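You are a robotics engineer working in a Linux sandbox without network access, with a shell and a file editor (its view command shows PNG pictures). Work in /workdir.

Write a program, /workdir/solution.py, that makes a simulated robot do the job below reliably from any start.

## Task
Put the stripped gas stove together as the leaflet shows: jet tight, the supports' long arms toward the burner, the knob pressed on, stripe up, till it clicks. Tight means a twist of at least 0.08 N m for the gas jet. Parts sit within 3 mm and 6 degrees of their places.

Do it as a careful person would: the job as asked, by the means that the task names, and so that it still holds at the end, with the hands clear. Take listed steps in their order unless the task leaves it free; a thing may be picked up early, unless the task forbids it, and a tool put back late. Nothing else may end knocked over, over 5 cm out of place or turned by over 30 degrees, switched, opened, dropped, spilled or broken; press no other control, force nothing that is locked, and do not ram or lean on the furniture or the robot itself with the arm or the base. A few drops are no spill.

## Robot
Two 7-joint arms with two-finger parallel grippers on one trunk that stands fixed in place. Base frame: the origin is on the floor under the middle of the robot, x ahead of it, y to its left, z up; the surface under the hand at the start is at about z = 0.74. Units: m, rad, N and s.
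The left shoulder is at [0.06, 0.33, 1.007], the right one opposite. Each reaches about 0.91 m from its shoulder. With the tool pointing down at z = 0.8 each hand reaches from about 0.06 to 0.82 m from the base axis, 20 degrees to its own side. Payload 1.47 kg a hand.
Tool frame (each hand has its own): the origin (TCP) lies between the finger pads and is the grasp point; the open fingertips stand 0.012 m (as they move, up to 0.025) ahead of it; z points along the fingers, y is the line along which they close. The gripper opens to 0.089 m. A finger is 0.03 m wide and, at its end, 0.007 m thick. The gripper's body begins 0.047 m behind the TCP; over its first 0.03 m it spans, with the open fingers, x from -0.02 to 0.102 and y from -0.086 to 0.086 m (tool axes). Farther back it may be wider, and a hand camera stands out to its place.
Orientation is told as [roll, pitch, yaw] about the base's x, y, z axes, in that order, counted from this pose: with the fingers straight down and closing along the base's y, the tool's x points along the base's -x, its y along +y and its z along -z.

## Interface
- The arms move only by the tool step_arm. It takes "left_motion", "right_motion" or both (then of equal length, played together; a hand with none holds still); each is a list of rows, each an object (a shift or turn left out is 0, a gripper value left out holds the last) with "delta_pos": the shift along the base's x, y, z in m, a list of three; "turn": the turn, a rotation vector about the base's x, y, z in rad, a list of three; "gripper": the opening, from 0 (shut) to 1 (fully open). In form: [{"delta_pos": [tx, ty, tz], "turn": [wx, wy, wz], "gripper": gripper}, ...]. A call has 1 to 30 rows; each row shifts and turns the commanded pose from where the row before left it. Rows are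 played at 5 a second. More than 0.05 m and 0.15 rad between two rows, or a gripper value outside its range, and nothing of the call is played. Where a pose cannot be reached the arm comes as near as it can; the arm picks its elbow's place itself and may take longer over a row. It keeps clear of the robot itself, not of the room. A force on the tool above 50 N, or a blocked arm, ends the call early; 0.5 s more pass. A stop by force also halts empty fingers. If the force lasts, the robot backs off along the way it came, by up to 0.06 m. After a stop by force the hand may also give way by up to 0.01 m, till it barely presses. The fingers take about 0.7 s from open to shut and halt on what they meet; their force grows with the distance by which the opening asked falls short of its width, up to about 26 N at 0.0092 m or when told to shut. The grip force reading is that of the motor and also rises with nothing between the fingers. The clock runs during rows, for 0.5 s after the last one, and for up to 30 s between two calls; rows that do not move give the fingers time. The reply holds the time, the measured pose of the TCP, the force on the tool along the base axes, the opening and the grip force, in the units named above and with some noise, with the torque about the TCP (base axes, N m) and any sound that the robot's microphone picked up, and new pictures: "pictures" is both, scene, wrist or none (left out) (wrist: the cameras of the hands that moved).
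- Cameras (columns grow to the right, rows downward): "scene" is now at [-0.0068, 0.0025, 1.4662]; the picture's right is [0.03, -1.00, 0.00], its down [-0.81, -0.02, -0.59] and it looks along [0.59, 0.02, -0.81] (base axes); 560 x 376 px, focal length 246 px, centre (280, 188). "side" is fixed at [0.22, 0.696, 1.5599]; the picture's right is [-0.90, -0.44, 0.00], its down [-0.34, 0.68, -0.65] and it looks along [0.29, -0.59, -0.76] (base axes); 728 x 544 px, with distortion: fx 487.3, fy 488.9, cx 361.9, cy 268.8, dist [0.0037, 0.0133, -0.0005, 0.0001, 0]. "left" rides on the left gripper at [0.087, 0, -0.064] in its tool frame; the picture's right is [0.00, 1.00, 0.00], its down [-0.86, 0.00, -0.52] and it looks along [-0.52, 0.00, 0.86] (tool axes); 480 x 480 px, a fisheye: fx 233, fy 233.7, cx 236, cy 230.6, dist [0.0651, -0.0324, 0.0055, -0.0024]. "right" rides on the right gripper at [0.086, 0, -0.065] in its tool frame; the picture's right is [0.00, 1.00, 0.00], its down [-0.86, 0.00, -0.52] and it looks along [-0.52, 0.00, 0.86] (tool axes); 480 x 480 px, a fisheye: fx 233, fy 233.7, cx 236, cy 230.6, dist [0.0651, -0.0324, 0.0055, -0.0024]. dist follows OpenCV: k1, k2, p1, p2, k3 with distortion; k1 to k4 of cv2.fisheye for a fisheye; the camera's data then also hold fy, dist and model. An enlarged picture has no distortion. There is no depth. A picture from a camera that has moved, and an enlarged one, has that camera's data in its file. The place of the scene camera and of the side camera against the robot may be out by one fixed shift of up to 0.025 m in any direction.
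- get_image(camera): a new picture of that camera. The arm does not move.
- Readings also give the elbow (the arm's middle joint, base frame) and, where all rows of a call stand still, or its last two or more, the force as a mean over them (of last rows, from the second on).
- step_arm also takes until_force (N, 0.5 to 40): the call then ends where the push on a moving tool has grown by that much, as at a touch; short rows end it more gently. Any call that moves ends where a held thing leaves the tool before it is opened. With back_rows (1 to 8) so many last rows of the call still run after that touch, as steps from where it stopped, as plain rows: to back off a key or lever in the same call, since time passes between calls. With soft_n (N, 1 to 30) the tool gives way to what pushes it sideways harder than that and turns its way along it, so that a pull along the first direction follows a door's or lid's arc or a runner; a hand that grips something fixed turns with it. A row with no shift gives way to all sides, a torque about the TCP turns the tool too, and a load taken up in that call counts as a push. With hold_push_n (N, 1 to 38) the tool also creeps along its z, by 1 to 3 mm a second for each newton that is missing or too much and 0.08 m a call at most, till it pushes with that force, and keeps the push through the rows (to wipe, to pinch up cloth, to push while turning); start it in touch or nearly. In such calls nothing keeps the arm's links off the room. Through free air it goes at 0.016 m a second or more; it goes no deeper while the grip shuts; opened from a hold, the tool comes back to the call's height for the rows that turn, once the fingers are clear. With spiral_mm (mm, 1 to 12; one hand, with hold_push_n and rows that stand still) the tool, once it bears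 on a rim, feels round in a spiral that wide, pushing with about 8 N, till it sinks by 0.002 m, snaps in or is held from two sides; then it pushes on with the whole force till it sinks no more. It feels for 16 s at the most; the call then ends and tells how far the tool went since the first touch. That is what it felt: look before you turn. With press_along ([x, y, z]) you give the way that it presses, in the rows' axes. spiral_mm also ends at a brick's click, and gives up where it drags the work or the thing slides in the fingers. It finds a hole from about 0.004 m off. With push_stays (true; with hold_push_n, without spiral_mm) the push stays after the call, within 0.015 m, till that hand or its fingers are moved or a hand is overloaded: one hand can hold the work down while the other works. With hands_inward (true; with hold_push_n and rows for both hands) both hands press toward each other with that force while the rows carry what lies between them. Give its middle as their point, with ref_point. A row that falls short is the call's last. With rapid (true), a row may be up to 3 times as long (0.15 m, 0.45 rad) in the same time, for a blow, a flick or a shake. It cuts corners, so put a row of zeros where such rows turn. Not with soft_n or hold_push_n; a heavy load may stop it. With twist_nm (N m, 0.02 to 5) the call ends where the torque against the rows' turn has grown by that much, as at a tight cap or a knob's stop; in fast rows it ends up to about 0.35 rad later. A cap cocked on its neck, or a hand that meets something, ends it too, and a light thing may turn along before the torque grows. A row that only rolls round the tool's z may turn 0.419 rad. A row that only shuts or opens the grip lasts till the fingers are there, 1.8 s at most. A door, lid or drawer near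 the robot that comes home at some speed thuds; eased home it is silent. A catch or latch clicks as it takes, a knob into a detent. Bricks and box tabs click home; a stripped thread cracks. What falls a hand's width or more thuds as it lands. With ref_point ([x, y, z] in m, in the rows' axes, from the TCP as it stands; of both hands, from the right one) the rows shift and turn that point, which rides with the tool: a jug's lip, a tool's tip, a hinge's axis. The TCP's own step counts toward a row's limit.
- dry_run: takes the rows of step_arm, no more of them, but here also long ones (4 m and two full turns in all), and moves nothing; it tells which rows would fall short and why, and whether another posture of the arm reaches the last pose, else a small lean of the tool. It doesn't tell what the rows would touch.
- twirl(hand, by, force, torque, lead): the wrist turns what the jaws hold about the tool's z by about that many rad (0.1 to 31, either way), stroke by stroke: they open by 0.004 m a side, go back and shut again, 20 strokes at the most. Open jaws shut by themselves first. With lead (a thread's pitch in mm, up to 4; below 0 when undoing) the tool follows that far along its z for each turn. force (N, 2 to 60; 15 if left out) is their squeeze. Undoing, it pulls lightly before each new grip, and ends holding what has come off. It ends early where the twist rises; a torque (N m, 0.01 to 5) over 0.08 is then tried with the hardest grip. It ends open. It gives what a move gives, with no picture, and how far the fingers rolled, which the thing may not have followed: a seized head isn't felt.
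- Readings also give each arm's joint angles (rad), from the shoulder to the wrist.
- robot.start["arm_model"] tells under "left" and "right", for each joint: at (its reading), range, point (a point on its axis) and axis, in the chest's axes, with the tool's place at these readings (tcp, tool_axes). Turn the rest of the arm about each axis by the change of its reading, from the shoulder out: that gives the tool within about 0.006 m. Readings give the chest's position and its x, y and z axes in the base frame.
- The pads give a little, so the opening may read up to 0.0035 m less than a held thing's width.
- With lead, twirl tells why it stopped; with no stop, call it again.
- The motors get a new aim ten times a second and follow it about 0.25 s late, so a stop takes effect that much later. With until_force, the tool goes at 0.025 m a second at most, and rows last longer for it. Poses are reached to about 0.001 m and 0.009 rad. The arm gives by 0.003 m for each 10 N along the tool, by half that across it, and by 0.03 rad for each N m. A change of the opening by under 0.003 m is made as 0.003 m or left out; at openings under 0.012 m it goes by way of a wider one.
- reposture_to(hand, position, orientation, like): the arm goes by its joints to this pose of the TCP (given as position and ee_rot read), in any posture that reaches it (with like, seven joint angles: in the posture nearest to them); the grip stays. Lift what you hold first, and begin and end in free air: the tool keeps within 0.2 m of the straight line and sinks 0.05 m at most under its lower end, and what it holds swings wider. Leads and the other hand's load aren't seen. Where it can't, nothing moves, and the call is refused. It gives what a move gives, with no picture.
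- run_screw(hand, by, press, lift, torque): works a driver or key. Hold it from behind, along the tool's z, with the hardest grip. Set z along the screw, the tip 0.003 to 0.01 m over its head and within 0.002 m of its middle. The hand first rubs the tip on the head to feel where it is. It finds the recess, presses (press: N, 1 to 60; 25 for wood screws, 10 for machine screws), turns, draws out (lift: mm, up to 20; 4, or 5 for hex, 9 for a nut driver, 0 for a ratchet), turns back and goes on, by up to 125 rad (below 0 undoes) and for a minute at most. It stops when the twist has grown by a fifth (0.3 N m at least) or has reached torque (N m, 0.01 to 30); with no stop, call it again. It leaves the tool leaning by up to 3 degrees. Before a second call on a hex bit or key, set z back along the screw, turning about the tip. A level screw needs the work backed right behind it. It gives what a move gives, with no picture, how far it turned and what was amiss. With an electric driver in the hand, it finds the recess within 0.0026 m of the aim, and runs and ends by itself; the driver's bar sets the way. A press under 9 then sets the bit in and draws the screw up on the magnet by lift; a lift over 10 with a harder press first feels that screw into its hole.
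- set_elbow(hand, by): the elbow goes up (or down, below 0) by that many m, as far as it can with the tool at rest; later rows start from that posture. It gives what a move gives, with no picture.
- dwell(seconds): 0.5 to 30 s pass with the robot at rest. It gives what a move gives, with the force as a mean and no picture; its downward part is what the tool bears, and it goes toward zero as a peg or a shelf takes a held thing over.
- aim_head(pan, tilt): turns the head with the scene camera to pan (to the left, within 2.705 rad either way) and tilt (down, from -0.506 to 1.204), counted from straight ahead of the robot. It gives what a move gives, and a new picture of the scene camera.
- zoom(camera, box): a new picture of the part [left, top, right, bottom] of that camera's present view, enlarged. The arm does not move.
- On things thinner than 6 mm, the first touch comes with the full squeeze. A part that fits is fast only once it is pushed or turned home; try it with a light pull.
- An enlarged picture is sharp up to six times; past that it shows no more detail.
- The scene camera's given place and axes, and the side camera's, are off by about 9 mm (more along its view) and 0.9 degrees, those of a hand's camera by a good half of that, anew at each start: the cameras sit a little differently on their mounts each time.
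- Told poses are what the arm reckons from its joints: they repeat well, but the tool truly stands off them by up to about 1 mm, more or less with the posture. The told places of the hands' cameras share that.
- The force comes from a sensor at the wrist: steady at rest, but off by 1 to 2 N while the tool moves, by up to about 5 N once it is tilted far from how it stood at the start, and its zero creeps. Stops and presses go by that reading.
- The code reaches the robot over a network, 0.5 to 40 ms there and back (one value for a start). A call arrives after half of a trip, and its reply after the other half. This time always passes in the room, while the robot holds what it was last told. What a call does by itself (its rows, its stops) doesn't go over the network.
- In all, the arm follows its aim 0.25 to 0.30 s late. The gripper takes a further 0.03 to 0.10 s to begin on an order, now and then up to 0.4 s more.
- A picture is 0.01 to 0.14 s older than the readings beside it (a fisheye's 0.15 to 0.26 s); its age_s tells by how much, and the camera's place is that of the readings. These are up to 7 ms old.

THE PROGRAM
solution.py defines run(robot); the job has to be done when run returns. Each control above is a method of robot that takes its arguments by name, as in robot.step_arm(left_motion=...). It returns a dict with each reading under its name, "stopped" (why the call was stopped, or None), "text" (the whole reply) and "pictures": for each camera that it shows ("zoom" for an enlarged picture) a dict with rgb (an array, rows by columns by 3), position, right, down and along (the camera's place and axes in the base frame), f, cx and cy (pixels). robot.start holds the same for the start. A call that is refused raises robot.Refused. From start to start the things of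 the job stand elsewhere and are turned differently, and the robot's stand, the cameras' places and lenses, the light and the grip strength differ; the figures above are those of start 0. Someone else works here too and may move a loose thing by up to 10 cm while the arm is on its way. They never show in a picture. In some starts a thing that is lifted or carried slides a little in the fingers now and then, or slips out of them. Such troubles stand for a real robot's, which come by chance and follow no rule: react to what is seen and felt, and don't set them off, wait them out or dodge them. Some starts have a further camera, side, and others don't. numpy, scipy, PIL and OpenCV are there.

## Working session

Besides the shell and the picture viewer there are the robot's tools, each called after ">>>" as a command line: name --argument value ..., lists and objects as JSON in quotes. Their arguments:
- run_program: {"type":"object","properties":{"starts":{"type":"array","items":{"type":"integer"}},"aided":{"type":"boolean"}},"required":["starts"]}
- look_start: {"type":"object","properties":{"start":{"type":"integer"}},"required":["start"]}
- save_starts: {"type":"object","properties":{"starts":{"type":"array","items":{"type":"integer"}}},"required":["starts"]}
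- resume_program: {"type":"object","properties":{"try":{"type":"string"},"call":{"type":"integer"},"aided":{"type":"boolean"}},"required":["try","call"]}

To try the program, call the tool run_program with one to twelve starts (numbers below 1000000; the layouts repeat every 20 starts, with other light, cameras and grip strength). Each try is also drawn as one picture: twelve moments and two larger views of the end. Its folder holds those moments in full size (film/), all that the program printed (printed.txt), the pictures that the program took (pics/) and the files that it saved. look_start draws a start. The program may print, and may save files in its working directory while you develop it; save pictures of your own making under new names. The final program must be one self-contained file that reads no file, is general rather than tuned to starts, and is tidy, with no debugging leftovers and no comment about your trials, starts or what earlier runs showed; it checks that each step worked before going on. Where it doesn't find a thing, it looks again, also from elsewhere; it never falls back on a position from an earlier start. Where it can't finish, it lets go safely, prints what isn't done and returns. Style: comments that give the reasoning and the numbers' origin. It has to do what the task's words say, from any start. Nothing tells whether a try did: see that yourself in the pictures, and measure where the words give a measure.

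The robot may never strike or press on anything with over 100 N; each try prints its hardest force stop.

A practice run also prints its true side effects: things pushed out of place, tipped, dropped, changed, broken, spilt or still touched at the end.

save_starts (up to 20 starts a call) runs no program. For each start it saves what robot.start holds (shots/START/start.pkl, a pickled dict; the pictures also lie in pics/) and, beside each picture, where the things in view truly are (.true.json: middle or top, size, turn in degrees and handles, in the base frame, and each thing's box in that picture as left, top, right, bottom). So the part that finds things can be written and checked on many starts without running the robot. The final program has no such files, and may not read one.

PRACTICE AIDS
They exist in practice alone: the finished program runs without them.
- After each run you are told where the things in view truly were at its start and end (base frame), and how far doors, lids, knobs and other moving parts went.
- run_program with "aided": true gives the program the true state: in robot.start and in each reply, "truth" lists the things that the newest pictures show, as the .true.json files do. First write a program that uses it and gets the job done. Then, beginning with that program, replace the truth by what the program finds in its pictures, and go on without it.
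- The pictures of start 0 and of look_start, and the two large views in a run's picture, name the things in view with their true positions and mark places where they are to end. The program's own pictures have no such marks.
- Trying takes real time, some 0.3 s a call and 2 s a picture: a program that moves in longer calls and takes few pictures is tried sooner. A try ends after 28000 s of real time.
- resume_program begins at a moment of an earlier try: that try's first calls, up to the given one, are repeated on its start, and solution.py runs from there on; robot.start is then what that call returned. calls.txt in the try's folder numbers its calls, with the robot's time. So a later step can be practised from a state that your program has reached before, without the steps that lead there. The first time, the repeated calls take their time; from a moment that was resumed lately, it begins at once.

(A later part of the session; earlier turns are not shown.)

>>> run_program --starts '[310,311,312,313,314,315,316,317,318,319]'

```text
start 310: the program ran to its end; ended at 1051 s after 723 calls; force stops 0; side effects: none; picture: runs/034_start310/film.png
truly, at the start (base frame, m): stripped gas stove middle [0.581, 0.09, 0.779], turned -90.0 degrees; spark igniter middle [0.414, 0.346, 0.78], turned -96.0 degrees; drip pan middle [0.687, 0.422, 0.754], turned -85.0 degrees; burner cup middle [0.843, -0.314, 0.766], turned 171.0 degrees; burner crown middle [0.428, 0.48, 0.756], turned -96.0 degrees; burner cap middle [0.501, -0.371, 0.748], turned -145.0 degrees; canister bay cover middle [0.592, -0.145, 0.753], turned -90.0 degrees; pan support middle [0.489, -0.239, 0.775], turned -90.0 degrees; pan support middle [0.529, -0.238, 0.775],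 turned -90.0 degrees; pan support middle [0.569, -0.238, 0.775], turned -90.0 degrees; pan support middle [0.609, -0.238, 0.775], turned -90.0 degrees; gas jet middle [0.419, 0.395, 0.757], turned -96.0 degrees; gas knob middle [0.402, -0.158, 0.768], turned -83.0 degrees; knob rest middle [0.408, -0.157, 0.746], turned -83.0 degrees; support rack middle [0.55, -0.245, 0.751], turned -90.0 degrees; burner parts board middle [0.422, 0.42, 0.753], turned -96.0 degrees
truly, at the end (base frame, m): stripped gas stove middle [0.581, 0.09, 0.779], turned -90.0 degrees; spark igniter middle [0.587, 0.071, 0.794], turned -111.0 degrees; drip pan middle [0.587, 0.111, 0.807], turned -90.0 degrees; burner cup middle [0.586, 0.112, 0.795], turned -105.0 degrees; burner crown middle [0.587, 0.111, 0.823], turned -131.0 degrees; burner cap middle [0.587, 0.112, 0.833], turned -73.0 degrees; canister bay cover middle [0.586, -0.042, 0.823], turned -90.0 degrees; pan support middle [0.646, 0.171, 0.823], turned 45.0 degrees; pan support middle [0.528, 0.171, 0.823], turned 134.0 degrees; pan support middle [0.527, 0.052, 0.823], turned -136.0 degrees; pan support middle [0.646, 0.052, 0.823], turned -45.0 degrees; gas knob middle [0.439, -0.036, 0.781], turned -90.0 degrees; burner parts board middle [0.422, 0.42, 0.753], turned -96.0 degrees; upper baking plate middle [0.47, -0.707, 0.766], turned -90.0 degrees
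Looking again: the support doesn't sit in its place.
The stove is together.

start 311: the program ran to its end; ended at 1202 s after 819 calls; force stops 0; side effects: none; picture: runs/034_start311/film.png
truly, at the start (base frame, m): stripped gas stove middle [0.431, 0.24, 0.779], turned -90.0 degrees; spark igniter middle [0.269, 0.496, 0.78], turned -88.0 degrees; drip pan middle [0.512, 0.561, 0.754], turned 4.0 degrees; burner cup middle [0.548, -0.24, 0.766], turned -116.0 degrees; burner crown middle [0.263, 0.63, 0.756], turned -88.0 degrees; burner cap middle [0.31, -0.212, 0.748], turned -110.0 degrees; canister bay cover middle [0.48, -0.004, 0.753], turned -95.0 degrees; pan support middle [0.455, -0.138, 0.775], turned -83.0 degrees; pan support middle [0.495, -0.133, 0.775], turned -83.0 degrees; pan support middle [0.535, -0.128, 0.775], turned -83.0 degrees; pan support middle [0.574, -0.123, 0.775], turned -83.0 degrees; gas jet middle [0.267, 0.546, 0.757], turned -88.0 degrees; gas knob middle [0.288, -0.076, 0.768], turned -112.0 degrees; support rack middle [0.516, -0.137, 0.751], turned -83.0 degrees; leaflet middle [0.758, 0.231, 0.873], turned -91.0 degrees; knob rest middle [0.293, -0.078, 0.746], turned -112.0 degrees
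truly, at the end (base frame, m): stripped gas stove middle [0.431, 0.24, 0.779], turned -90.0 degrees; spark igniter middle [0.437, 0.22, 0.794], turned -117.0 degrees; drip pan middle [0.437, 0.262, 0.807], turned -90.0 degrees; burner cup middle [0.437, 0.262, 0.795], turned -56.0 degrees; burner crown middle [0.436, 0.263, 0.823], turned -151.0 degrees; burner cap middle [0.437, 0.263, 0.833], turned -58.0 degrees; canister bay cover middle [0.436, 0.109, 0.823], turned -90.0 degrees; pan support middle [0.497, 0.322, 0.823], turned 45.0 degrees; pan support middle [0.378, 0.203, 0.823], turned -135.0 degrees; pan support middle [0.379, 0.321, 0.823], turned 135.0 degrees; pan support middle [0.497, 0.202, 0.823], turned -45.0 degrees; gas jet middle [0.437, 0.261, 0.779], turned -101.0 degrees; gas knob middle [0.289, 0.114, 0.781], turned -90.0 degrees; upper baking plate middle [0.32, -0.557, 0.766], turned -90.0 degrees; burner parts board middle [0.266, 0.571, 0.753], turned -88.0 degrees; heat cover middle [0.492, -0.4, 0.751], turned -90.0 degrees
Looking again: the knob isn't as it was.
The stove is together.

start 312: the program ran to its end; ended at 1069 s after 704 calls; force stops 0; side effects: none; picture: runs/034_start312/film.png
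truly, at the start (base frame, m): stripped gas stove middle [0.513, 0.166, 0.779], turned -180.0 degrees; spark igniter middle [0.421, 0.396, 0.78], turned -83.0 degrees; drip pan middle [0.667, 0.524, 0.754], turned -6.0 degrees; burner cup middle [0.483, -0.173, 0.766], turned -111.0 degrees; burner crown middle [0.404, 0.53, 0.756], turned -83.0 degrees; burner cap middle [0.493, -0.263, 0.748], turned 75.0 degrees; canister bay cover middle [0.542, -0.045, 0.753], turned -90.0 degrees; pan support middle [0.591, -0.146, 0.775], turned -102.0 degrees; pan support middle [0.63, -0.155, 0.775], turned -102.0 degrees; pan support middle [0.669, -0.163, 0.775], turned -102.0 degrees; pan support middle [0.708, -0.172, 0.775], turned -102.0 degrees; gas jet middle [0.415, 0.446, 0.757], turned -83.0 degrees; gas knob middle [0.383, -0.148, 0.768], turned -111.0 degrees; knob rest middle [0.388, -0.15, 0.746], turned -111.0 degrees; support rack middle [0.648, -0.166, 0.751], turned -102.0 degrees; heat cover middle [0.592, -0.45, 0.751], turned -90.0 degrees
truly, at the end (base frame, m): stripped gas stove middle [0.512, 0.166, 0.779], turned -179.0 degrees; spark igniter middle [0.493, 0.159, 0.794], turned -127.0 degrees; drip pan middle [0.532, 0.161, 0.807], turned -179.0 degrees; burner cup middle [0.534, 0.16, 0.795], turned -83.0 degrees; burner crown middle [0.534, 0.16, 0.823], turned -145.0 degrees; burner cap middle [0.534, 0.161, 0.833], turned 153.0 degrees; canister bay cover middle [0.379, 0.159, 0.823], turned -179.0 degrees; pan support middle [0.473, 0.221, 0.823], turned 135.0 degrees; pan support middle [0.591, 0.221, 0.823], turned 45.0 degrees; pan support middle [0.473, 0.102, 0.823], turned -135.0 degrees; pan support middle [0.592, 0.103, 0.823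], turned -44.0 degrees; gas jet middle [0.534, 0.16, 0.779], turned -53.0 degrees; gas knob middle [0.385, 0.307, 0.781], turned -179.0 degrees; burner parts board middle [0.412, 0.471, 0.753], turned -83.0 degrees; upper baking plate middle [0.42, -0.607, 0.766], turned -90.0 degrees; heat cover middle [0.592, -0.45, 0.751], turned -90.0 degrees
Looking again: the drip pan slipped from the fingers.
The stove is together.

start 313: the program ran to its end; ended at 1058 s after 719 calls; force stops 0; side effects: none; picture: runs/034_start313/film.png
truly, at the start (base frame, m): stripped gas stove middle [0.531, 0.24, 0.779], turned -90.0 degrees; spark igniter middle [0.382, 0.465, 0.78], turned -90.0 degrees; drip pan middle [0.601, 0.57, 0.754], turned -108.0 degrees; burner cup middle [0.775, -0.024, 0.766], turned 81.0 degrees; burner crown middle [0.382, 0.6, 0.756], turned -90.0 degrees; burner cap middle [0.341, 0.15, 0.748], turned 111.0 degrees; canister bay cover middle [0.564, -0.005, 0.753], turned -86.0 degrees; pan support middle [0.47, -0.142, 0.775], turned -86.0 degrees; pan support middle [0.51, -0.139, 0.775], turned -86.0 degrees; pan support middle [0.55, -0.137, 0.775], turned -86.0 degrees; pan support middle [0.59, -0.134, 0.775], turned -86.0 degrees; gas jet middle [0.382, 0.515, 0.757], turned -90.0 degrees; gas knob middle [0.371, -0.03, 0.768], turned -82.0 degrees; support rack middle [0.531, -0.145, 0.751], turned -86.0 degrees; knob rest middle [0.376, -0.029, 0.746], turned -82.0 degrees; heat cover middle [0.592, -0.4, 0.751], turned -90.0 degrees
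truly, at the end (base frame, m): stripped gas stove middle [0.53, 0.24, 0.779], turned -90.0 degrees; spark igniter middle [0.536, 0.22, 0.794], turned -135.0 degrees; drip pan middle [0.535, 0.26, 0.807], turned -90.0 degrees; burner cup middle [0.536, 0.261, 0.795], turned 129.0 degrees; burner crown middle [0.537, 0.261, 0.823], turned -146.0 degrees; burner cap middle [0.537, 0.26, 0.833], turned -170.0 degrees; canister bay cover middle [0.535, 0.108, 0.823], turned -90.0 degrees; pan support middle [0.477, 0.319, 0.823], turned 135.0 degrees; pan support middle [0.595, 0.319, 0.823], turned 45.0 degrees; pan support middle [0.595, 0.2, 0.823], turned -45.0 degrees; pan support middle [0.476, 0.202, 0.823], turned -135.0 degrees; gas jet middle [0.536, 0.261, 0.779], turned -91.0 degrees; gas knob middle [0.388, 0.114, 0.781], turned -90.0 degrees; burner parts board middle [0.382, 0.54, 0.753], turned -90.0 degrees; upper baking plate middle [0.42, -0.557, 0.766], turned -90.0 degrees; heat cover middle [0.592, -0.4, 0.751], turned -90.0 degrees
Looking again: the support doesn't sit in its place.
The stove is together.

start 314: the program ran to its end; ended at 1247 s after 852 calls; force stops 0; side effects: none; picture: runs/034_start314/film.png
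truly, at the start (base frame, m): stripped gas stove middle [0.531, 0.14, 0.779], turned -90.0 degrees; spark igniter middle [0.379, 0.375, 0.78], turned -92.0 degrees; drip pan middle [0.611, 0.463, 0.754], turned -174.0 degrees; burner cup middle [0.374, -0.375, 0.766], turned -33.0 degrees; burner crown middle [0.383, 0.51, 0.756], turned -92.0 degrees; burner cap middle [0.611, -0.349, 0.748], turned 23.0 degrees; canister bay cover middle [0.554, -0.115, 0.753], turned -90.0 degrees; pan support middle [0.525, -0.224, 0.775], turned -91.0 degrees; pan support middle [0.565, -0.225, 0.775], turned -91.0 degrees; pan support middle [0.605, -0.225, 0.775], turned -91.0 degrees; pan support middle [0.645, -0.226, 0.775], turned -91.0 degrees; gas jet middle [0.38, 0.425, 0.757], turned -92.0 degrees; gas knob middle [0.352, -0.138, 0.768], turned -96.0 degrees; knob rest middle [0.358, -0.139, 0.746], turned -96.0 degrees; support rack middle [0.585, -0.232, 0.751], turned -91.0 degrees
truly, at the end (base frame, m): stripped gas stove middle [0.531, 0.14, 0.779], turned -90.0 degrees; spark igniter middle [0.536, 0.12, 0.794], turned -127.0 degrees; drip pan middle [0.537, 0.162, 0.807], turned -90.0 degrees; burner cup middle [0.537, 0.162, 0.795], turned 44.0 degrees; burner crown middle [0.537, 0.162, 0.823], turned -141.0 degrees; burner cap middle [0.537, 0.162, 0.833], turned 75.0 degrees; canister bay cover middle [0.536, 0.008, 0.823], turned 90.0 degrees; pan support middle [0.478, 0.221, 0.823], turned 135.0 degrees; pan support middle [0.478, 0.102, 0.823], turned -135.0 degrees; pan support middle [0.596, 0.221, 0.823], turned 45.0 degrees; pan support middle [0.596, 0.102, 0.823], turned -45.0 degrees; gas jet middle [0.537, 0.161, 0.779], turned -103.0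 degrees; gas knob middle [0.389, 0.014, 0.781], turned -90.0 degrees; burner parts board middle [0.381, 0.45, 0.753], turned -92.0 degrees; upper baking plate middle [0.42, -0.657, 0.766], turned -90.0 degrees; heat cover middle [0.592, -0.5, 0.751], turned -90.0 degrees
Looking again: the support slipped from the fingers.
Looking again: the cover slipped from the fingers.
The stove is together.

start 315: the program ran to its end; ended at 576 s after 340 calls; force stops 0; side effects: none; picture: runs/034_start315/film.png
truly, at the start (base frame, m): stripped gas stove middle [0.431, 0.19, 0.779], turned -90.0 degrees; spark igniter middle [0.285, 0.447, 0.78], turned -87.0 degrees; drip pan middle [0.472, 0.508, 0.754], turned -172.0 degrees; burner cup middle [0.351, -0.326, 0.766], turned -20.0 degrees; burner crown middle [0.277, 0.582, 0.756], turned -87.0 degrees; burner cap middle [0.265, -0.203, 0.748], turned 81.0 degrees; canister bay cover middle [0.5, -0.036, 0.753], turned -87.0 degrees; pan support middle [0.506, -0.181, 0.775], turned -93.0 degrees; pan support middle [0.545, -0.183, 0.775], turned -93.0 degrees; pan support middle [0.585, -0.186, 0.775], turned -93.0 degrees; pan support middle [0.625, -0.188, 0.775], turned -93.0 degrees; gas jet middle [0.282, 0.497, 0.757], turned -87.0 degrees; gas knob middle [0.351, -0.183, 0.768], turned -79.0 degrees; knob rest middle [0.356, -0.182, 0.746], turned -79.0 degrees; support rack middle [0.565, -0.191, 0.751], turned -93.0 degrees; heat cover middle [0.492, -0.45, 0.751], turned -90.0 degrees
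truly, at the end (base frame, m): stripped gas stove middle [0.492, 0.202, 0.779], turned -96.0 degrees; spark igniter middle [0.496, 0.182, 0.794], turned -123.0 degrees; drip pan middle [0.5, 0.222, 0.807], turned -95.0 degrees; burner cup middle [0.5, 0.223, 0.795], turned 29.0 degrees; burner crown middle [0.5, 0.223, 0.823], turned -151.0 degrees; burner cap middle [0.265, -0.203, 0.748], turned 81.0 degrees; canister bay cover middle [0.5, -0.036, 0.753], turned -87.0 degrees; pan support middle [0.506, -0.181, 0.775], turned -93.0 degrees; pan support middle [0.545, -0.183, 0.775], turned -93.0 degrees; pan support middle [0.585, -0.186, 0.775], turned -93.0 degrees; pan support middle [0.625, -0.188, 0.775], turned -93.0 degrees; gas jet middle [0.5, 0.223, 0.779], turned -110.0 degrees; gas knob middle [0.351, -0.183, 0.768], turned -79.0 degrees; burner parts board middle [0.281, 0.522, 0.753], turned -87.0 degrees; upper baking plate middle [0.32, -0.607, 0.766], turned -90.0 degrees; heat cover middle [0.492, -0.45, 0.751], turned -90.0 degrees
Looking again: the stove has moved.
Stopped: it found no way there; nothing moved. Not done: cap, supports, cover, knob, the last look.

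start 316: the program ran to its end; ended at 973 s after 673 calls; force stops 0; side effects: none; picture: runs/034_start316/film.png
truly, at the start (base frame, m): stripped gas stove middle [0.531, 0.19, 0.779], turned -90.0 degrees; spark igniter middle [0.377, 0.442, 0.78], turned -88.0 degrees; drip pan middle [0.588, 0.514, 0.754], turned 158.0 degrees; burner cup middle [0.497, -0.082, 0.766], turned 167.0 degrees; burner crown middle [0.371, 0.577, 0.756], turned -88.0 degrees; burner cap middle [0.468, -0.174, 0.748], turned 15.0 degrees; canister bay cover middle [0.727, -0.02, 0.753], turned -180.0 degrees; pan support middle [0.55, -0.208, 0.775], turned -97.0 degrees; pan support middle [0.59, -0.212, 0.775], turned -97.0 degrees; pan support middle [0.63, -0.217, 0.775], turned -97.0 degrees; pan support middle [0.669, -0.222, 0.775], turned -97.0 degrees; gas jet middle [0.375, 0.492, 0.757], turned -88.0 degrees; gas knob middle [0.382, -0.038, 0.768], turned -124.0 degrees; knob rest middle [0.387, -0.041, 0.746], turned -124.0 degrees; support rack middle [0.609, -0.222, 0.751], turned -97.0 degrees
truly, at the end (base frame, m): stripped gas stove middle [0.53, 0.19, 0.779], turned -90.0 degrees; spark igniter middle [0.536, 0.17, 0.794], turned -118.0 degrees; drip pan middle [0.537, 0.211, 0.807], turned -90.0 degrees; burner cup middle [0.537, 0.211, 0.795], turned -163.0 degrees; burner crown middle [0.537, 0.211, 0.823], turned -130.0 degrees; burner cap middle [0.538, 0.211, 0.833], turned 61.0 degrees; canister bay cover middle [0.535, 0.059, 0.823], turned -90.0 degrees; pan support middle [0.477, 0.27, 0.823], turned 135.0 degrees; pan support middle [0.597, 0.271, 0.823], turned 45.0 degrees; pan support middle [0.478, 0.152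, 0.823], turned -135.0 degrees; pan support middle [0.597, 0.152, 0.823], turned -45.0 degrees; gas jet middle [0.536, 0.211, 0.779], turned -99.0 degrees; gas knob middle [0.387, 0.064, 0.781], turned -90.0 degrees; burner parts board middle [0.374, 0.517, 0.753], turned -88.0 degrees; upper baking plate middle [0.42, -0.607, 0.766], turned -90.0 degrees; heat cover middle [0.592, -0.45, 0.751], turned -90.0 degrees
The stove is together.

start 317: the program ran to its end; ended at 1072 s after 721 calls; force stops 0; side effects: none; picture: runs/034_start317/film.png
truly, at the start (base frame, m): stripped gas stove middle [0.531, 0.14, 0.779], turned -90.0 degrees; spark igniter middle [0.4, 0.388, 0.78], turned -85.0 degrees; drip pan middle [0.611, 0.451, 0.754], turned -173.0 degrees; burner cup middle [0.687, -0.361, 0.766], turned 160.0 degrees; burner crown middle [0.388, 0.522, 0.756], turned -85.0 degrees; burner cap middle [0.462, -0.311, 0.748], turned -40.0 degrees; canister bay cover middle [0.553, -0.103, 0.753], turned -84.0 degrees; pan support middle [0.656, -0.24, 0.775], turned -73.0 degrees; pan support middle [0.695, -0.228, 0.775], turned -73.0 degrees; pan support middle [0.733, -0.217, 0.775], turned -73.0 degrees; pan support middle [0.771, -0.205, 0.775], turned -73.0 degrees; gas jet middle [0.396, 0.438, 0.757], turned -85.0 degrees; gas knob middle [0.421, -0.205, 0.768], turned -76.0 degrees; knob rest middle [0.426, -0.204, 0.746], turned -76.0 degrees; support rack middle [0.716, -0.229, 0.751], turned -73.0 degrees; heat cover middle [0.592, -0.5, 0.751], turned -90.0 degrees
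truly, at the end (base frame, m): stripped gas stove middle [0.53, 0.14, 0.779], turned -90.0 degrees; spark igniter middle [0.536, 0.12, 0.794], turned -129.0 degrees; drip pan middle [0.537, 0.16, 0.807], turned -90.0 degrees; burner cup middle [0.537, 0.161, 0.795], turned 126.0 degrees; burner crown middle [0.537, 0.161, 0.823], turned -135.0 degrees; burner cap middle [0.537, 0.161, 0.833], turned 21.0 degrees; canister bay cover middle [0.535, 0.009, 0.823], turned -90.0 degrees; pan support middle [0.478, 0.219, 0.823], turned 135.0 degrees; pan support middle [0.478, 0.101, 0.823], turned -135.0 degrees; pan support middle [0.597, 0.221, 0.823], turned 45.0 degrees; pan support middle [0.597, 0.102, 0.823], turned -45.0 degrees; gas jet middle [0.536, 0.161, 0.779], turned -103.0 degrees; gas knob middle [0.388, 0.014, 0.781], turned -90.0 degrees; burner parts board middle [0.394, 0.463, 0.753], turned -85.0 degrees; upper baking plate middle [0.42, -0.657, 0.766], turned -90.0 degrees; knob rest middle [0.426, -0.204, 0.746], turned -76.0 degrees
Looking again: the cup slipped from the fingers.
The stove is together.

start 318: the program ran to its end; ended at 989 s after 665 calls; force stops 0; side effects: none; picture: runs/034_start318/film.png
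truly, at the start (base frame, m): stripped gas stove middle [0.466, 0.141, 0.779], turned -7.0 degrees; spark igniter middle [0.32, 0.38, 0.78], turned -95.0 degrees; drip pan middle [0.533, 0.459, 0.754], turned -90.0 degrees; burner cup middle [0.757, -0.154, 0.766], turned -46.0 degrees; burner crown middle [0.331, 0.514, 0.756], turned -95.0 degrees; burner cap middle [0.351, -0.384, 0.748], turned -20.0 degrees; canister bay cover middle [0.525, -0.077, 0.753], turned -87.0 degrees; pan support middle [0.487, -0.245, 0.775], turned -62.0 degrees; pan support middle [0.522, -0.226, 0.775], turned -62.0 degrees; pan support middle [0.557, -0.207, 0.775], turned -62.0 degrees; pan support middle [0.592, -0.188, 0.775], turned -62.0 degrees; gas jet middle [0.325, 0.429, 0.757], turned -95.0 degrees; gas knob middle [0.406, -0.194, 0.768], turned -97.0 degrees; knob rest middle [0.412, -0.195, 0.746], turned -97.0 degrees; support rack middle [0.543, -0.223, 0.751], turned -62.0 degrees; leaflet middle [0.776, 0.229, 0.873], turned -93.0 degrees
truly, at the end (base frame, m): stripped gas stove middle [0.465, 0.142, 0.779], turned -7.0 degrees; spark igniter middle [0.486, 0.145, 0.794], turned -131.0 degrees; drip pan middle [0.446, 0.15, 0.807], turned -7.0 degrees; burner cup middle [0.446, 0.15, 0.795], turned 51.0 degrees; burner crown middle [0.445, 0.15, 0.823], turned -103.0 degrees; burner cap middle [0.445, 0.15, 0.833], turned 78.0 degrees; canister bay cover middle [0.597, 0.132, 0.823], turned 173.0 degrees; pan support middle [0.395, 0.216, 0.823], turned 128.0 degrees; pan support middle [0.512, 0.201, 0.823], turned 38.0 degrees; pan support middle [0.498, 0.084, 0.823], turned -52.0 degrees; pan support middle [0.38, 0.098, 0.823], turned -142.0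 degrees; gas jet middle [0.445, 0.15, 0.779], turned -56.0 degrees; gas knob middle [0.573, -0.014, 0.781], turned -7.0 degrees; burner parts board middle [0.326, 0.454, 0.753], turned -95.0 degrees; upper baking plate middle [0.37, -0.657, 0.766], turned -90.0 degrees; heat cover middle [0.542, -0.5, 0.751], turned -90.0 degrees
The stove is together.

start 319: the program ran to its end; ended at 949 s after 641 calls; force stops 0; side effects: none; picture: runs/034_start319/film.png
truly, at the start (base frame, m): stripped gas stove middle [0.531, 0.09, 0.779], turned -90.0 degrees; spark igniter middle [0.376, 0.337, 0.78], turned -86.0 degrees; drip pan middle [0.584, 0.412, 0.754], turned -70.0 degrees; burner cup middle [0.451, -0.233, 0.766], turned -102.0 degrees; burner crown middle [0.367, 0.471, 0.756], turned -86.0 degrees; burner cap middle [0.338, -0.048, 0.748], turned -77.0 degrees; canister bay cover middle [0.525, -0.132, 0.753], turned -90.0 degrees; pan support middle [0.574, -0.247, 0.775], turned -93.0 degrees; pan support middle [0.614, -0.249, 0.775], turned -93.0 degrees; pan support middle [0.654, -0.251, 0.775], turned -93.0 degrees; pan support middle [0.694, -0.252, 0.775], turned -93.0 degrees; gas jet middle [0.373, 0.387, 0.757], turned -86.0 degrees; gas knob middle [0.36, -0.234, 0.768], turned -94.0 degrees; knob rest middle [0.365, -0.234, 0.746], turned -94.0 degrees; burner parts board middle [0.371, 0.412, 0.753], turned -86.0 degrees; support rack middle [0.634, -0.257, 0.751], turned -93.0 degrees
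truly, at the end (base frame, m): stripped gas stove middle [0.531, 0.09, 0.779], turned -90.0 degrees; spark igniter middle [0.537, 0.069, 0.794], turned -86.0 degrees; drip pan middle [0.537, 0.111, 0.807], turned -89.0 degrees; burner cup middle [0.537, 0.11, 0.795], turned -72.0 degrees; burner crown middle [0.537, 0.11, 0.823], turned -139.0 degrees; burner cap middle [0.538, 0.11, 0.833], turned -10.0 degrees; canister bay cover middle [0.536, -0.042, 0.823], turned -90.0 degrees; pan support middle [0.477, 0.17, 0.823], turned 135.0 degrees; pan support middle [0.479, 0.051, 0.823], turned -135.0 degrees; pan support middle [0.597, 0.053, 0.823], turned -44.0 degrees; pan support middle [0.596, 0.171, 0.823], turned 45.0 degrees; gas jet middle [0.537, 0.111, 0.779], turned -116.0 degrees; gas knob middle [0.389, -0.036, 0.781], turned -90.0 degrees; burner parts board middle [0.371, 0.412, 0.753], turned -86.0 degrees; upper baking plate middle [0.42, -0.707, 0.766], turned -90.0 degrees; knob rest middle [0.365, -0.234, 0.746], turned -94.0 degrees
The stove is together.
```

View /workdir/runs/034_start315/film.png

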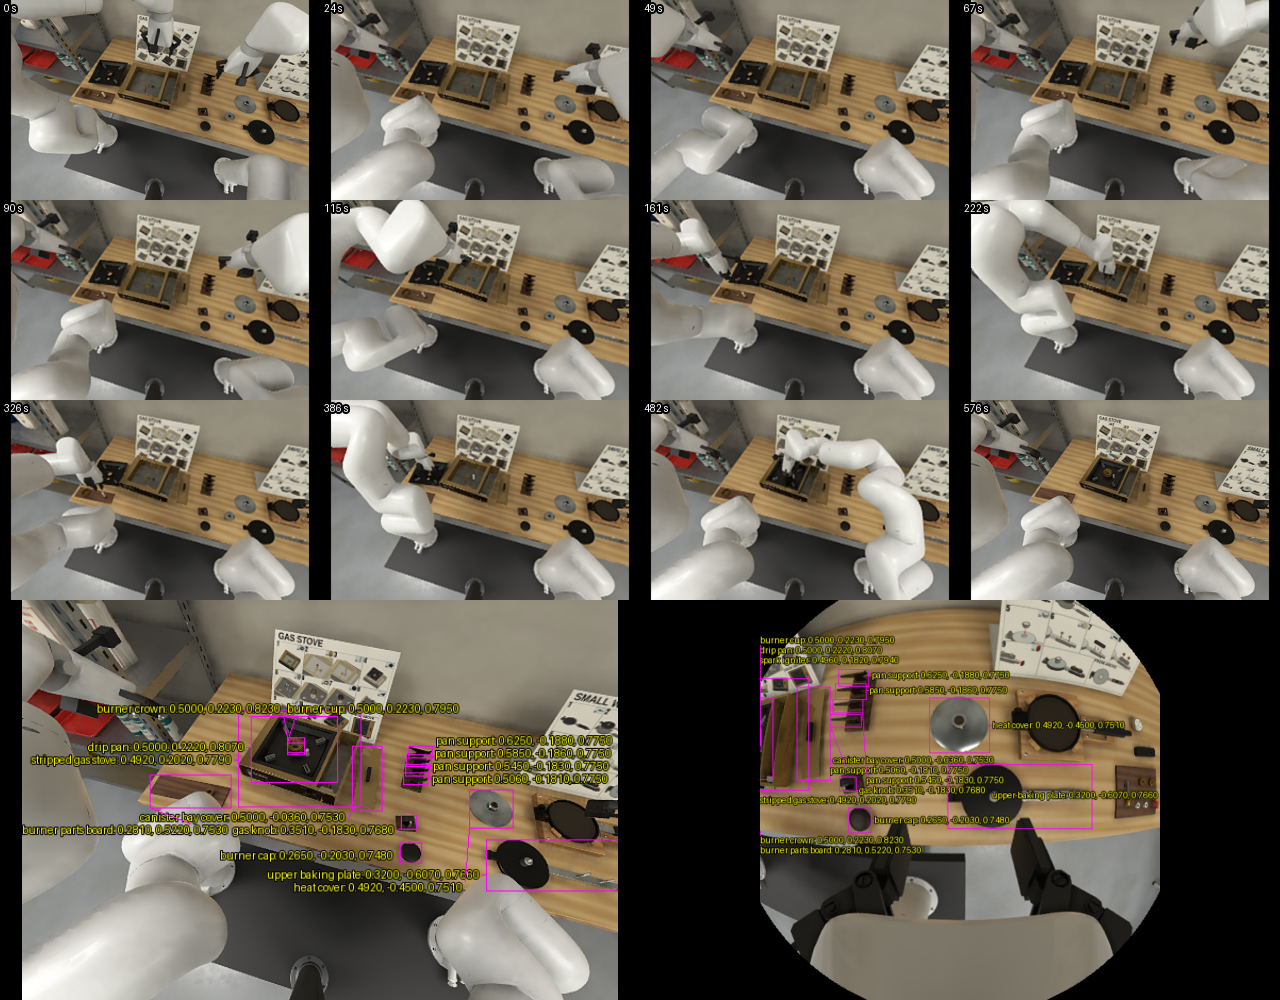

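```bash
cd /workdir; tail -30 runs/034_start315/calls.txt; wc -l src/*; cat src/c_arm.py
```

```text
310 530.7 s step_arm
311 535.0 s step_arm
312 535.8 s step_arm
313 536.8 s dwell
314 537.6 s step_arm
315 538.6 s dwell
316 545.2 s step_arm
317 546.4 s step_arm
318 547.4 s step_arm
319 548.6 s step_arm
320 549.6 s dwell
321 550.4 s step_arm
322 551.4 s dwell
323 551.4 s zoom
324 552.4 s step_arm
325 553.2 s step_arm
326 554.2 s dwell
327 554.3 s zoom
328 557.0 s step_arm
329 557.8 s step_arm
330 558.8 s dwell
331 558.9 s zoom
332 559.7 s step_arm
333 563.8 s step_arm
334 564.8 s dwell
335 565.8 s dwell
336 572.5 s step_arm
337 573.7 s reposture_to
338 574.5 s step_arm
339 575.5 s dwell
   294 src/a_geom.py
    71 src/b1_colour.py
   199 src/b2_parts.py
   104 src/b3_fallen.py
   269 src/b_vision.py
   193 src/c_arm.py
   293 src/d_bench.py
   416 src/e_hands.py
   222 src/f_job.py
  2061 total


# ---------------------------------------------------------------------------
# One arm: its readings, its moves and its camera.
# ---------------------------------------------------------------------------

class Stuck(Exception):
    """The job can't be finished."""


class Lost(Stuck):
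    """A part isn't where it should be; it can be looked for and taken anew."""


def strides(a, b):
    """The length of a move in mean rows of 30 mm or 0.09 rad; easing makes the longest 1.5 times that."""
    distance, angle = gap(a, b)
    return max(distance / (30 * MM), angle / 0.09)


def eased(rows):
    s = np.linspace(0, 1, 2 + int(rows))[1:]
    return s * s * (3 - 2 * s)


class Load:
    """A part in the fingers."""

    def __init__(self, thing, hold, pose, width, home):
        self.thing, self.hold, self.width = thing, hold, width
        self.pose = pose  # in the tool's frame
        self.home = home  # where it stood, if it can be put back there
        self.out = Z  # the way to draw it clear of where it is

    def blocks(self, tool):
        return [block.at(tool @ self.pose) for block in self.thing.kind.blocks]


def hand_blocks(tool, opening):
    return [block.at(tool) for block in finger_blocks(opening) + BODY + [WRIST]]


class Arm:
    def __init__(self, robot, side):
        self.robot, self.side = robot, side
        self.chain = Chain(robot.start, side)
        self.lens = robot.start["pictures"][side]
        self.mount = MOUNT
        self.load = None
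        self.aim, self.heard, self.zero = None, [], np.zeros(3)
        self.read(robot.start)

    def read(self, reply):
        def get(name):
            return np.array(reply[f"{self.side}_{name}"], float)

        self.pose = frame(Rotation.from_euler("xyz", get("ee_rot")).as_matrix(), get("position")) @ DOWN
        self.joints, self.opening, self.force = get("joint angles"), float(get("opening")), get("wrist_force")
        self.reply = reply
        self.heard += [row for row in reply["text"].splitlines() if row.startswith("heard")]
        # Rows count from the commanded pose. After a stop that lies where the tool has come to rest.
        if self.aim is None or reply["stopped"]:
            self.aim = self.pose
        if self.load and (self.opening < self.load.width - 3 * MM or "left the tool" in reply["text"]):
            raise Lost(f"the {self.unload().name} slipped from the fingers")
        return reply

    def unload(self):
        """The held part is the bench's again; it is taken to be where the hand has it."""
        load, self.load = self.load, None
        load.thing.pose, load.thing.doubts = self.pose @ load.pose, []
        return load.thing

    def play(self, poses, **options):
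        """Go through these poses, one a row; returns why it was stopped, or None."""
        for first in range(0, len(poses), 30):
            aims = [self.aim, *poses[first:first + 30]]
            rows = [{"delta_pos": (b - a)[:3, 3].tolist(), "turn": turn_between(a, b).tolist()}
                    for a, b in zip(aims, aims[1:])]
            reply = self.robot.step_arm(**{f"{self.side}_motion": rows}, **options)
            self.aim = aims[-1]
            if self.read(reply)["stopped"]:
                return reply["stopped"]
        return None

    def move(self, goal):
        """A straight move that eases in and out."""
        return self.play(between(self.aim, goal, eased(strides(self.aim, goal))))

    def follow(self, postures, goal=None):
        """Go through the poses of these closely spaced postures, easing in and out."""
        poses = self.chain.forward(postures)[0]
        way = np.cumsum([0] + [strides(a, b) + 1e-6 for a, b in zip(poses, poses[1:])])
        at = eased(way[-1]) * way[-1]
        poses = list(self.chain.forward(np.transpose([np.interp(at, way, joint) for joint in postures.T]))[0])
        return self.play(poses if goal is None else poses[:-1] + [goal])

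    def rest(self):
        self.read(self.robot.dwell(seconds=0.5))

    def settle(self):
        """Come to rest in free air. The joints' steps miss the aim by about 0.5 mm at random;
        going half way toward each reading keeps a lasting error from building up."""
        self.rest()
        self.aim, self.zero = between(self.aim, self.pose, [0.5])[0], self.force

    def grip(self, opening):
        self.read(self.robot.step_arm(**{f"{self.side}_motion": [{"gripper": float(np.clip(opening / OPEN, 0, 1))}]}))

    def reposture(self, goal, like):
        angles = Rotation.from_matrix((goal @ DOWN)[:3, :3]).as_euler("xyz")
        reply = self.robot.reposture_to(hand=self.side, position=goal[:3, 3].tolist(),
                                        orientation=angles.tolist(), like=[float(a) for a in like])
        self.aim = goal
        self.read(reply)

    def press(self, goal, force, step=MM):
        """Creep toward the goal till the push has grown by that force; True at such a touch.
        A stop comes 0.25 s late, so 1 mm rows (5 mm/s) add only about 4 N."""
        start, way = self.aim, goal[:3, 3] - self.aim[:3, 3]
        rows = max(1, math.ceil(np.linalg.norm(way) / step))
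        if not self.play(between(start, goal, np.linspace(0, 1, rows + 1)[1:]), until_force=force):
            return False
        self.aim = between(start, goal, [(self.pose[:3, 3] - start[:3, 3]) @ way / (way @ way)])[0]
        return True

    def lean(self, push):
        """One step toward pushing with that force, and with none across it; returns what is still missing.
        Joints and servos together give about 0.5 mm a newton, so 0.3 mm a newton can't overshoot."""
        self.play([moved(self.aim, 0.3 * MM * (push + self.force - self.zero))])
        self.rest()
        return np.linalg.norm(push + self.force - self.zero)

    def balls(self):
        """The hand and what it holds, in the tool's frame."""
        balls = hand_balls(self.opening)
        return np.vstack([balls, carried([self.load.pose], self.load.thing.kind.balls)[0]]) if self.load else balls

    def blocks(self):
        """The forearm, the hand and what it holds, for the other arm to keep clear of."""
        elbow, wrist = self.chain.forward(self.joints[None])[2][0, [3, 5]]
        length = np.linalg.norm(wrist - elbow) / MM
        forearm = cylinder(FOREARM / MM, (-60, length + 60)).at(facing(wrist - elbow, elbow))
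        return [forearm] + hand_blocks(self.pose, self.opening) + (self.load.blocks(self.pose) if self.load else [])

    def room(self, q, balls, blocks):
        """In each posture, the distance of the hand and the forearm from each block."""
        tool, _, joints = self.chain.forward(q)
        s = np.linspace(0, 1, 8)[:, None]
        forearm = joints[:, None, 3] * s + joints[:, None, 5] * (1 - s)
        forearm = np.concatenate([forearm, np.full((len(q), 8, 1), FOREARM)], 2)
        return np.minimum(clearance(carried(tool, balls), blocks), clearance(forearm, blocks))

    def costs(self, poses, balls, blocks):
        """How awkward each pose is: little room, a stretched arm, a swung elbow, the wrist near its stop."""
        q, reached = self.chain.solve(poses)
        costs = np.full(len(q), np.inf)
        if reached.any():
            q = q[reached]
            room = self.room(q, balls, blocks)
            tight = (np.maximum(0, 1 - room / (12 * MM)) ** 2).sum(1) * 6
            posture = (np.maximum(0, 1.1 - q[:, 3]) / 0.2) ** 2 + (q[:, 2] / 0.2) ** 2
            posture += (np.maximum(0, np.abs(q[:, 6]) - 2.2) / 0.3) ** 2 + 0.02 * (q[:, 6] - self.joints[6]) ** 2
            costs[reached] = np.where(room.min(1) > 0.3 * MM, tight + posture, np.inf)
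        return costs

    def cover(self, pose):
        """What of the hand stands in the camera's way with the tool at that pose."""
        return [block.at(pose) for block in finger_blocks(self.opening) + [PALM]]

    def zoom(self, box):
        return self.robot.zoom(camera=self.side, box=[int(edge) for edge in box])["pictures"]["zoom"]

    def look(self, point, radius, cover):
        """A picture of what lies within that radius of the point; None if that is out of view."""
        camera = self.pose @ self.mount
        local = apply(inverse(camera), point)
        if angle_between(local, Z) > 1.0:
            return None
        spread = radius / np.linalg.norm(local)
        half = max(40, round(self.lens["f"] * spread))  # a box of 80 px is as sharp as it gets
        if half > 110:
            along = unit(point - camera[:3, 3])
            down = unit(np.cross(along, camera[:3, 0]))
            axes = np.array([np.cross(down, along), down, along]).T
            return self.wide_view(axes, 300, 2 * round(300 * min(1.2, 1.1 * spread)), cover)
        corner = np.clip(np.rint(fisheye_pixels(self.lens, local)) - half, 0, 480 - 2 * half)
        picture = self.zoom([*corner, *corner + 2 * half])
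        return View(picture["rgb"], camera, picture["f"], (picture["cx"], picture["cy"]), cover)

    def wide_view(self, axes, focal, size, cover):
        picture = self.robot.get_image(camera=self.side)["pictures"][self.side]
        return straightened(picture, self.pose @ self.mount, axes, focal, size, cover)
```

```bash
cd /workdir; cat src/d_bench.py
```

```text
# ---------------------------------------------------------------------------
# The bench: where the things are, how they are found, and how a hand gets about.
# ---------------------------------------------------------------------------

class Thing:
    def __init__(self, name, kind):
        self.name, self.kind = name, kind
        self.pose = None  # not known yet, or in a hand
        self.score = 0.0  # how well it was recognised
        self.standing = True  # upright at its usual height; else it may lie anyhow
        self.fitted = False  # whether it belongs to the assembled stove
        self.last = None  # where it was before it had to be looked for
        self.doubts = []  # poses in which it then seemed to lie, but didn't
        self.failed = []  # tool poses at which it couldn't be taken

    def blocks(self):
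        return [] if self.pose is None else [block.at(self.pose) for block in self.kind.blocks]

    def middle(self):
        return apply(self.pose, self.kind.shape.middle)


NADIR = np.array([-Y, -X, -Z]).T
TOP = Block((0, 2000), (-2000, 2000), (-50, -2)).at(shift(z=TABLE))  # 2 mm low, so that it hides no thing's foot
# Where a hand stands to look over the bench, 75 mm above the leaflet's top. The first
# stations cover what the arms can reach; the others are for what those didn't show.
STATIONS = ((0.5, 0.16), (0.33, 0.46), (0.33, -0.17), (0.56, -0.15), (0.22, 0.38), (0.55, 0.42),
            (0.42, -0.38), (0.58, 0.0), (0.62, 0.24), (0.2, 0.55), (0.2, 0.0), (0.64, -0.3))
# How a pose may be out in its three shifts and turns; a standing thing's height only by the arm's own error.
STANDING = [5 * MM, 5 * MM, 0.5 * MM, 0.001, 0.001, 0.1]
LYING = [5 * MM] * 3 + [0.1] * 3
FOUND = 0.45  # bare wood matches under a third of an outline, the right thing over half


def station(x, y):
    """The tool leans forward by the camera's own 30 degrees, so that it looks straight down."""
    place = shift(np.clip(x, 0.2, 0.66), np.clip(y, -0.65, 0.65), 1.08)  # what the arms reach at that height
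    return place @ turn(-Y * math.pi / 6) @ turn(Z * math.pi) @ DOWN


def parked(side):
    return station(0.3, 0.5 if side == "left" else -0.45)


def raised(pose, height, shoulder, pull):
    """The pose lifted to that height and drawn in toward the shoulder."""
    inward = unit((shoulder - pose[:3, 3]) * [1, 1, 0])
    return moved(pose, Z * max(0, height - pose[2, 3]) + inward * pull)


def match(kind, pose, views, slack, standing=True, guises=1):
    """The thing's pose within slack of the given one, and the share of its outline that the views show."""
    if not views:
        return pose, 0.0
    shape, pixel = kind.shape, views[0].pixel(pose[:3, 3])
    reach = max(1.2 * MM, 3 * pixel)
    if not standing:
        axes = np.eye(3)[:3 if kind.ways else 2]  # a round thing keeps its turn about its own axis
        angle = min(0.15, 0.6 * slack / shape.radius)
        poses = [kind.turned(pose, by) for by in grid(angle, angle, axes)]
        pose = search(shape, poses, views, slack, slack / 3, (X, Y, Z))
        # Started from several sides, the fit doesn't get caught on the wrong one of two close edges.
        starts = [moved(pose, sign * 2.5 * MM * axis) for axis in (X, Y, Z) for sign in (-1, 1)]
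        starts += [kind.turned(pose, sign * 3 * MM / shape.radius * axis) for axis in axes for sign in (-1, 1)]
        return max((refine(shape, start, views, LYING, reach) for start in [pose] + starts), key=operator.itemgetter(1))
    fits, turns = [], kind.turns(slack, guises)
    for lift in (0, -1.5 * MM, 1.5 * MM):  # each arm errs by up to 1 mm, which shows from close by
        found = search(shape, [moved(pose, Z * lift) @ t for t in turns], views, slack, max(2 * pixel, slack / 8))
        found, share = refine(shape, found, views, STANDING, reach)
        fits.append((share - 0.1 * (lift != 0), found, share))
        if share > 0.65 or slack > 12 * MM:
            break
    return max(fits, key=operator.itemgetter(0))[1:]


class Bench:
    def __init__(self, robot):
        self.arms = {side: Arm(robot, side) for side in ("left", "right")}
        self.things = []
        self.fixtures = [TOP]

    def add(self, name, kind):
        self.things.append(Thing(name, kind))
        return self.things[-1]

    def other(self, arm):
        return self.arms["left" if arm.side == "right" else "right"]

    def nearer(self, y):
        return self.arms["left" if y > 0 else "right"]

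    def blocks(self, *but):
        return self.fixtures + [block for thing in self.things if thing not in but for block in thing.blocks()]

    def around(self, arm):
        """All that this arm has to keep clear of."""
        return self.blocks() + self.other(arm).blocks()

    # -- Getting about ------------------------------------------------------

    def wake(self):
        """Both arms go to the sides, elbows up, and each camera finds its true place on its hand."""
        for arm in (self.arms["right"], self.arms["left"]):
            arm.reposture(parked(arm.side), arm.chain.solve([parked(arm.side)])[0][0])
        for arm in self.arms.values():
            arm.grip(OPEN)
            pictures = [arm.zoom(box) for box in FINGER_BOXES]
            self.travel(arm, station(0.36, 0.3 if arm.side == "left" else -0.25))  # for another background
            arm.mount = find_mount(pictures + [arm.zoom(box) for box in FINGER_BOXES])

    def route(self, arm, goal):
        """Postures on a way to the goal that goes up, across and down, 20 mm clear of everything
        that isn't nearer at an end. A load is carried as low as that allows; on a longer way an
        empty hand keeps above whatever may lie about unseen."""
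        balls, blocks = arm.balls(), self.around(arm)
        hang = arm.pose[2, 3] - lowest(arm.pose, balls)
        least = 0 if arm.load or gap(arm.aim, goal)[0] < 0.1 else 0.13
        best = (-np.inf, None)
        for pull, over in itertools.product((0, 0.04, 0.12), (0, 0.05, 0.08, 0.105, 0.135, 0.2, 0.3)):
            corners = [raised(pose, TABLE + over + hang, arm.chain.shoulder, pull) for pose in (arm.aim, goal)]
            q, reached = arm.chain.solve([arm.aim, *corners, goal])
            if over >= least and reached[1:].all():
                legs = [np.linspace(a, b, 2 + int(np.abs(b - a).max() / 0.03)) for a, b in zip(q, q[1:])]
                room = arm.room(np.vstack(legs), balls, blocks)
                spare = (room.min(0) - np.minimum(20 * MM, room[[0, -1]].min(0) - 2 * MM)).min()
                if spare >= 0:
                    return legs
                if room.min() > MM:
                    best = max(best, (spare, legs), key=lambda entry: entry[0])
        if best[1] is None:
            raise Lost(f"the {arm.side} hand has no free way")
        return best[1]

    def park(self, arm):
        if gap(arm.aim, parked(arm.side))[0] > 0.01:
            self.go(arm, parked(arm.side))

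    def make_way(self, arm):
        """The other arm goes aside, unless it is holding something."""
        if not self.other(arm).load:
            self.park(self.other(arm))

    def travel(self, arm, goal):
        self.make_way(arm)
        self.go(arm, goal)

    def go(self, arm, goal):
        distance, angle = gap(arm.aim, goal)
        if distance < 0.03 and angle < 0.3:
            arm.move(goal)
        else:
            up, across, down = self.route(arm, goal)
            arm.follow(np.vstack([up, across]))
            # Along rows the arm picks its own elbow; up here there is room to set it back.
            if not arm.reply["stopped"] and np.abs(arm.joints - down[0]).max() > 0.35:
                arm.reposture(arm.chain.forward(down[:1])[0][0], down[0])
            if not arm.reply["stopped"]:
                arm.follow(down, goal)
        if not arm.reply["stopped"] and gap(arm.pose, goal)[0] > 3 * MM:
            arm.play([goal] * 5)  # near full stretch it falls behind its rows
        if arm.reply["stopped"] or gap(arm.pose, goal)[0] > 5 * MM:
            arm.aim = arm.pose
            raise Lost(f"the {arm.side} hand didn't get there")
        arm.settle()

    def stand_over(self, x, y):
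        """Bring the nearer hand to the station there, and return it."""
        arm = self.nearer(y)
        self.travel(arm, station(x, y))
        return arm

    # -- Seeing -------------------------------------------------------------

    def in_the_way(self, arm, thing):
        """What may hide the thing from this arm's camera. What a fallen thing lies on is taken
        8 mm lower, or a match that had sunk into it would lose the edges that could lift it out."""
        blocks = [block.at(shift(z=0 if thing.standing else -8 * MM)) for block in self.blocks(thing)]
        return arm.cover(arm.pose) + blocks + self.other(arm).cover(self.other(arm).pose)

    def pictures(self, arm, thing, pose, slack):
        """Views of the thing at about that pose: all of it, and the middle of a big one sharp."""
        shape, cover = thing.kind.shape, self.in_the_way(arm, thing)
        views = [arm.look(apply(pose, shape.middle), shape.radius + slack + 3 * MM, cover)]
        if thing.kind in (STOVE, PAN, COVER):
            views.append(arm.look(apply(pose, shape.middle * Z), 0.06, cover))
        return [view for view in views if view is not None]

    def stereo(self, arm, thing, pose, tool):
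        """Views from that pose of the tool and from 55 mm beside it: together they show
        heights, and the face of a plate that the fingers point at edge on."""
        self.make_way(arm)
        offsets = np.array(list(itertools.product((0, -30, 30), (-55, 55), (0, -30, -60)))) * MM
        beside = [tool @ shift(*offset) for offset in offsets]
        costs = arm.costs(beside, arm.balls(), self.around(arm)) + np.abs(offsets).sum(1) / (10 * MM)
        stops, views = [beside[costs.argmin()], tool] if costs.min() < np.inf else [tool], []
        for stop in stops[::-1] if tool is arm.aim else stops:
            self.travel(arm, stop)
            views += self.pictures(arm, thing, pose, 8 * MM)
        return views

    def scan(self, arm, wanted, least, tries):
        """Look for these standing things from where the hand is; each keeps its best match so far.
        Only where the colours are at least so likely is a sharp picture taken."""
        view = arm.wide_view(NADIR, 260, 760, arm.cover(arm.pose))
        likeness = likenesses(view)
        for index, thing in enumerate(wanted):
            free = view.unhidden(view.cover + self.blocks(*wanted[index:])[len(self.fixtures):])
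            for colour, pose in proposals(thing.kind, view, likeness, free, tries):
                if colour > max((thing.score + 0.12) ** 2, 0.85 if thing.kind is LEAFLET else least):
                    views = self.pictures(arm, thing, pose, 0.024)
                    pose, share = match(thing.kind, pose, views, 0.024, guises=thing.kind.guises)
                    if share > FOUND and share * colour ** 0.5 > thing.score:
                        thing.pose, thing.score = pose, share * colour ** 0.5
            for smaller in wanted[index + 1:]:
                if smaller.score and any(block.distance(smaller.middle()) < 0 for block in thing.blocks()):
                    smaller.pose, smaller.score = None, 0.0  # that was a piece of this one

    def survey(self):
        """Look from station after station till all things are recognised well. Once all the bench
        has been seen, a fair match will do, and colours that glare has bleached; at last any colour."""
        rounds = (STATIONS[:4], 0.65, 0.5, 3), (STATIONS[4:], 0.45, 0.22, 3), (STATIONS, 0.2, 0.08, 10)
        for stations, enough, least, tries in rounds:
            for x, y in stations:
                missing = [thing for thing in self.things if thing.score < enough]
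                if missing:
                    with contextlib.suppress(Lost):  # the stations' views overlap, so one may be left out
                        self.scan(self.stand_over(x, y), missing, least, tries)

    def measure(self, arm, thing, slack):
        """Correct a standing thing's pose from where the hand is; False where it isn't there."""
        pose, share = match(thing.kind, thing.pose, self.pictures(arm, thing, thing.pose, slack), slack)
        if share < FOUND:
            return False
        if thing.fitted:
            # The stove and what sits in it move as one. This also hands the
            # measuring arm's own error, up to 1 mm, on to all their places.
            change = pose @ inverse(thing.pose)
            for part in self.things:
                if part.fitted:
                    part.pose = change @ part.pose
        thing.pose = pose
        return True

    def vantage(self, arm, goal, thing):
        """A pose at or near the goal from which the camera sees much of the thing."""
        poses = [moved(goal, aside + Z * up) for up in (0, 0.05, 0.1) for aside in grid(0.08, 0.04)]
        shape, others, merits = thing.kind.shape, self.blocks(thing), []
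        for pose, cost in zip(poses, arm.costs(poses, arm.balls(), self.blocks())):
            camera = pose @ arm.mount
            points = apply(thing.pose, shape.outline(thing.pose, camera[:3, 3])[:, :3])
            seen = unit(apply(inverse(camera), points))[:, 2] > 0.6  # within 53 degrees of its axis
            for block in arm.cover(pose) + others:
                seen &= ~block.hides(camera[:3, 3], points, MM)
            ahead = angle_between(thing.middle() - camera[:3, 3], camera[:3, 2]) < 0.95
            merits.append(ahead * min(seen.mean(), 0.5) - gap(pose, goal)[0] - (cost > 20))
        return poses[np.argmax(merits)]

    def examine(self, thing, x, y):
        """The evidence for the likeliest pose of a thing that lies anyhow near that spot, and that pose."""
        arm, radius, views = self.nearer(y), thing.kind.shape.radius, []
        # Others of its kind and the leaflet's drawings would be mistaken for it.
        decoys = [block for other in self.things if other.kind in (thing.kind, LEAFLET) and other is not thing
                  for block in other.blocks()]
        for back, aside in ((0.16, 0.13), (0.16, -0.13), (0.02, 0)):
            self.travel(arm, station(min(x, 0.72) - back, y + aside))
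            view = arm.look(np.array([x, y, TABLE + 0.03]), SPOT + radius, self.in_the_way(arm, thing))
            view.forget(arm.cover(arm.pose) + decoys, 2.2 * radius * view.focal / (view.eye[2] - TABLE - 0.06))
            views.insert(0, view)
        return recognise(thing, views, self.blocks(thing))

    def find(self, thing):
        """Look for a part that has fallen or been moved, in growing circles round its last place.
        A weak match gets a look of its own, and is only believed once the spots around have shown no better one."""
        if not thing.doubts:
            thing.last = np.array([0.5, 0.1, 0]) if thing.pose is None else thing.middle()
        thing.standing = thing.fitted = False
        spots = thing.last + sorted(grid(0.4, 1.5 * SPOT), key=np.linalg.norm)
        best = (0.0, None)
        for count, (x, y, _) in enumerate(spot for spot in spots if 0.2 < spot[0] < 0.95 and abs(spot[1]) < 0.7):
            with contextlib.suppress(Lost):  # a spot that the hand can't stand over is left out
                evidence, pose = self.examine(thing, x, y)
                if 0.35 < evidence < 0.9:
                    thing.pose = pose
                    evidence, pose = self.examine(thing, *thing.middle()[:2])
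                best = max(best, (evidence, pose), key=operator.itemgetter(0))
            # A part in plain view scores about 1, black on black 0.4 to 0.6, and other things' edges up to 0.4.
            if best[0] > max(0.4, 0.75 - 0.05 * count):
                break
        thing.pose = best[1] if best[0] > 0.3 else None
        if thing.pose is None:
            raise Stuck(f"the {thing.name} isn't to be found")
```

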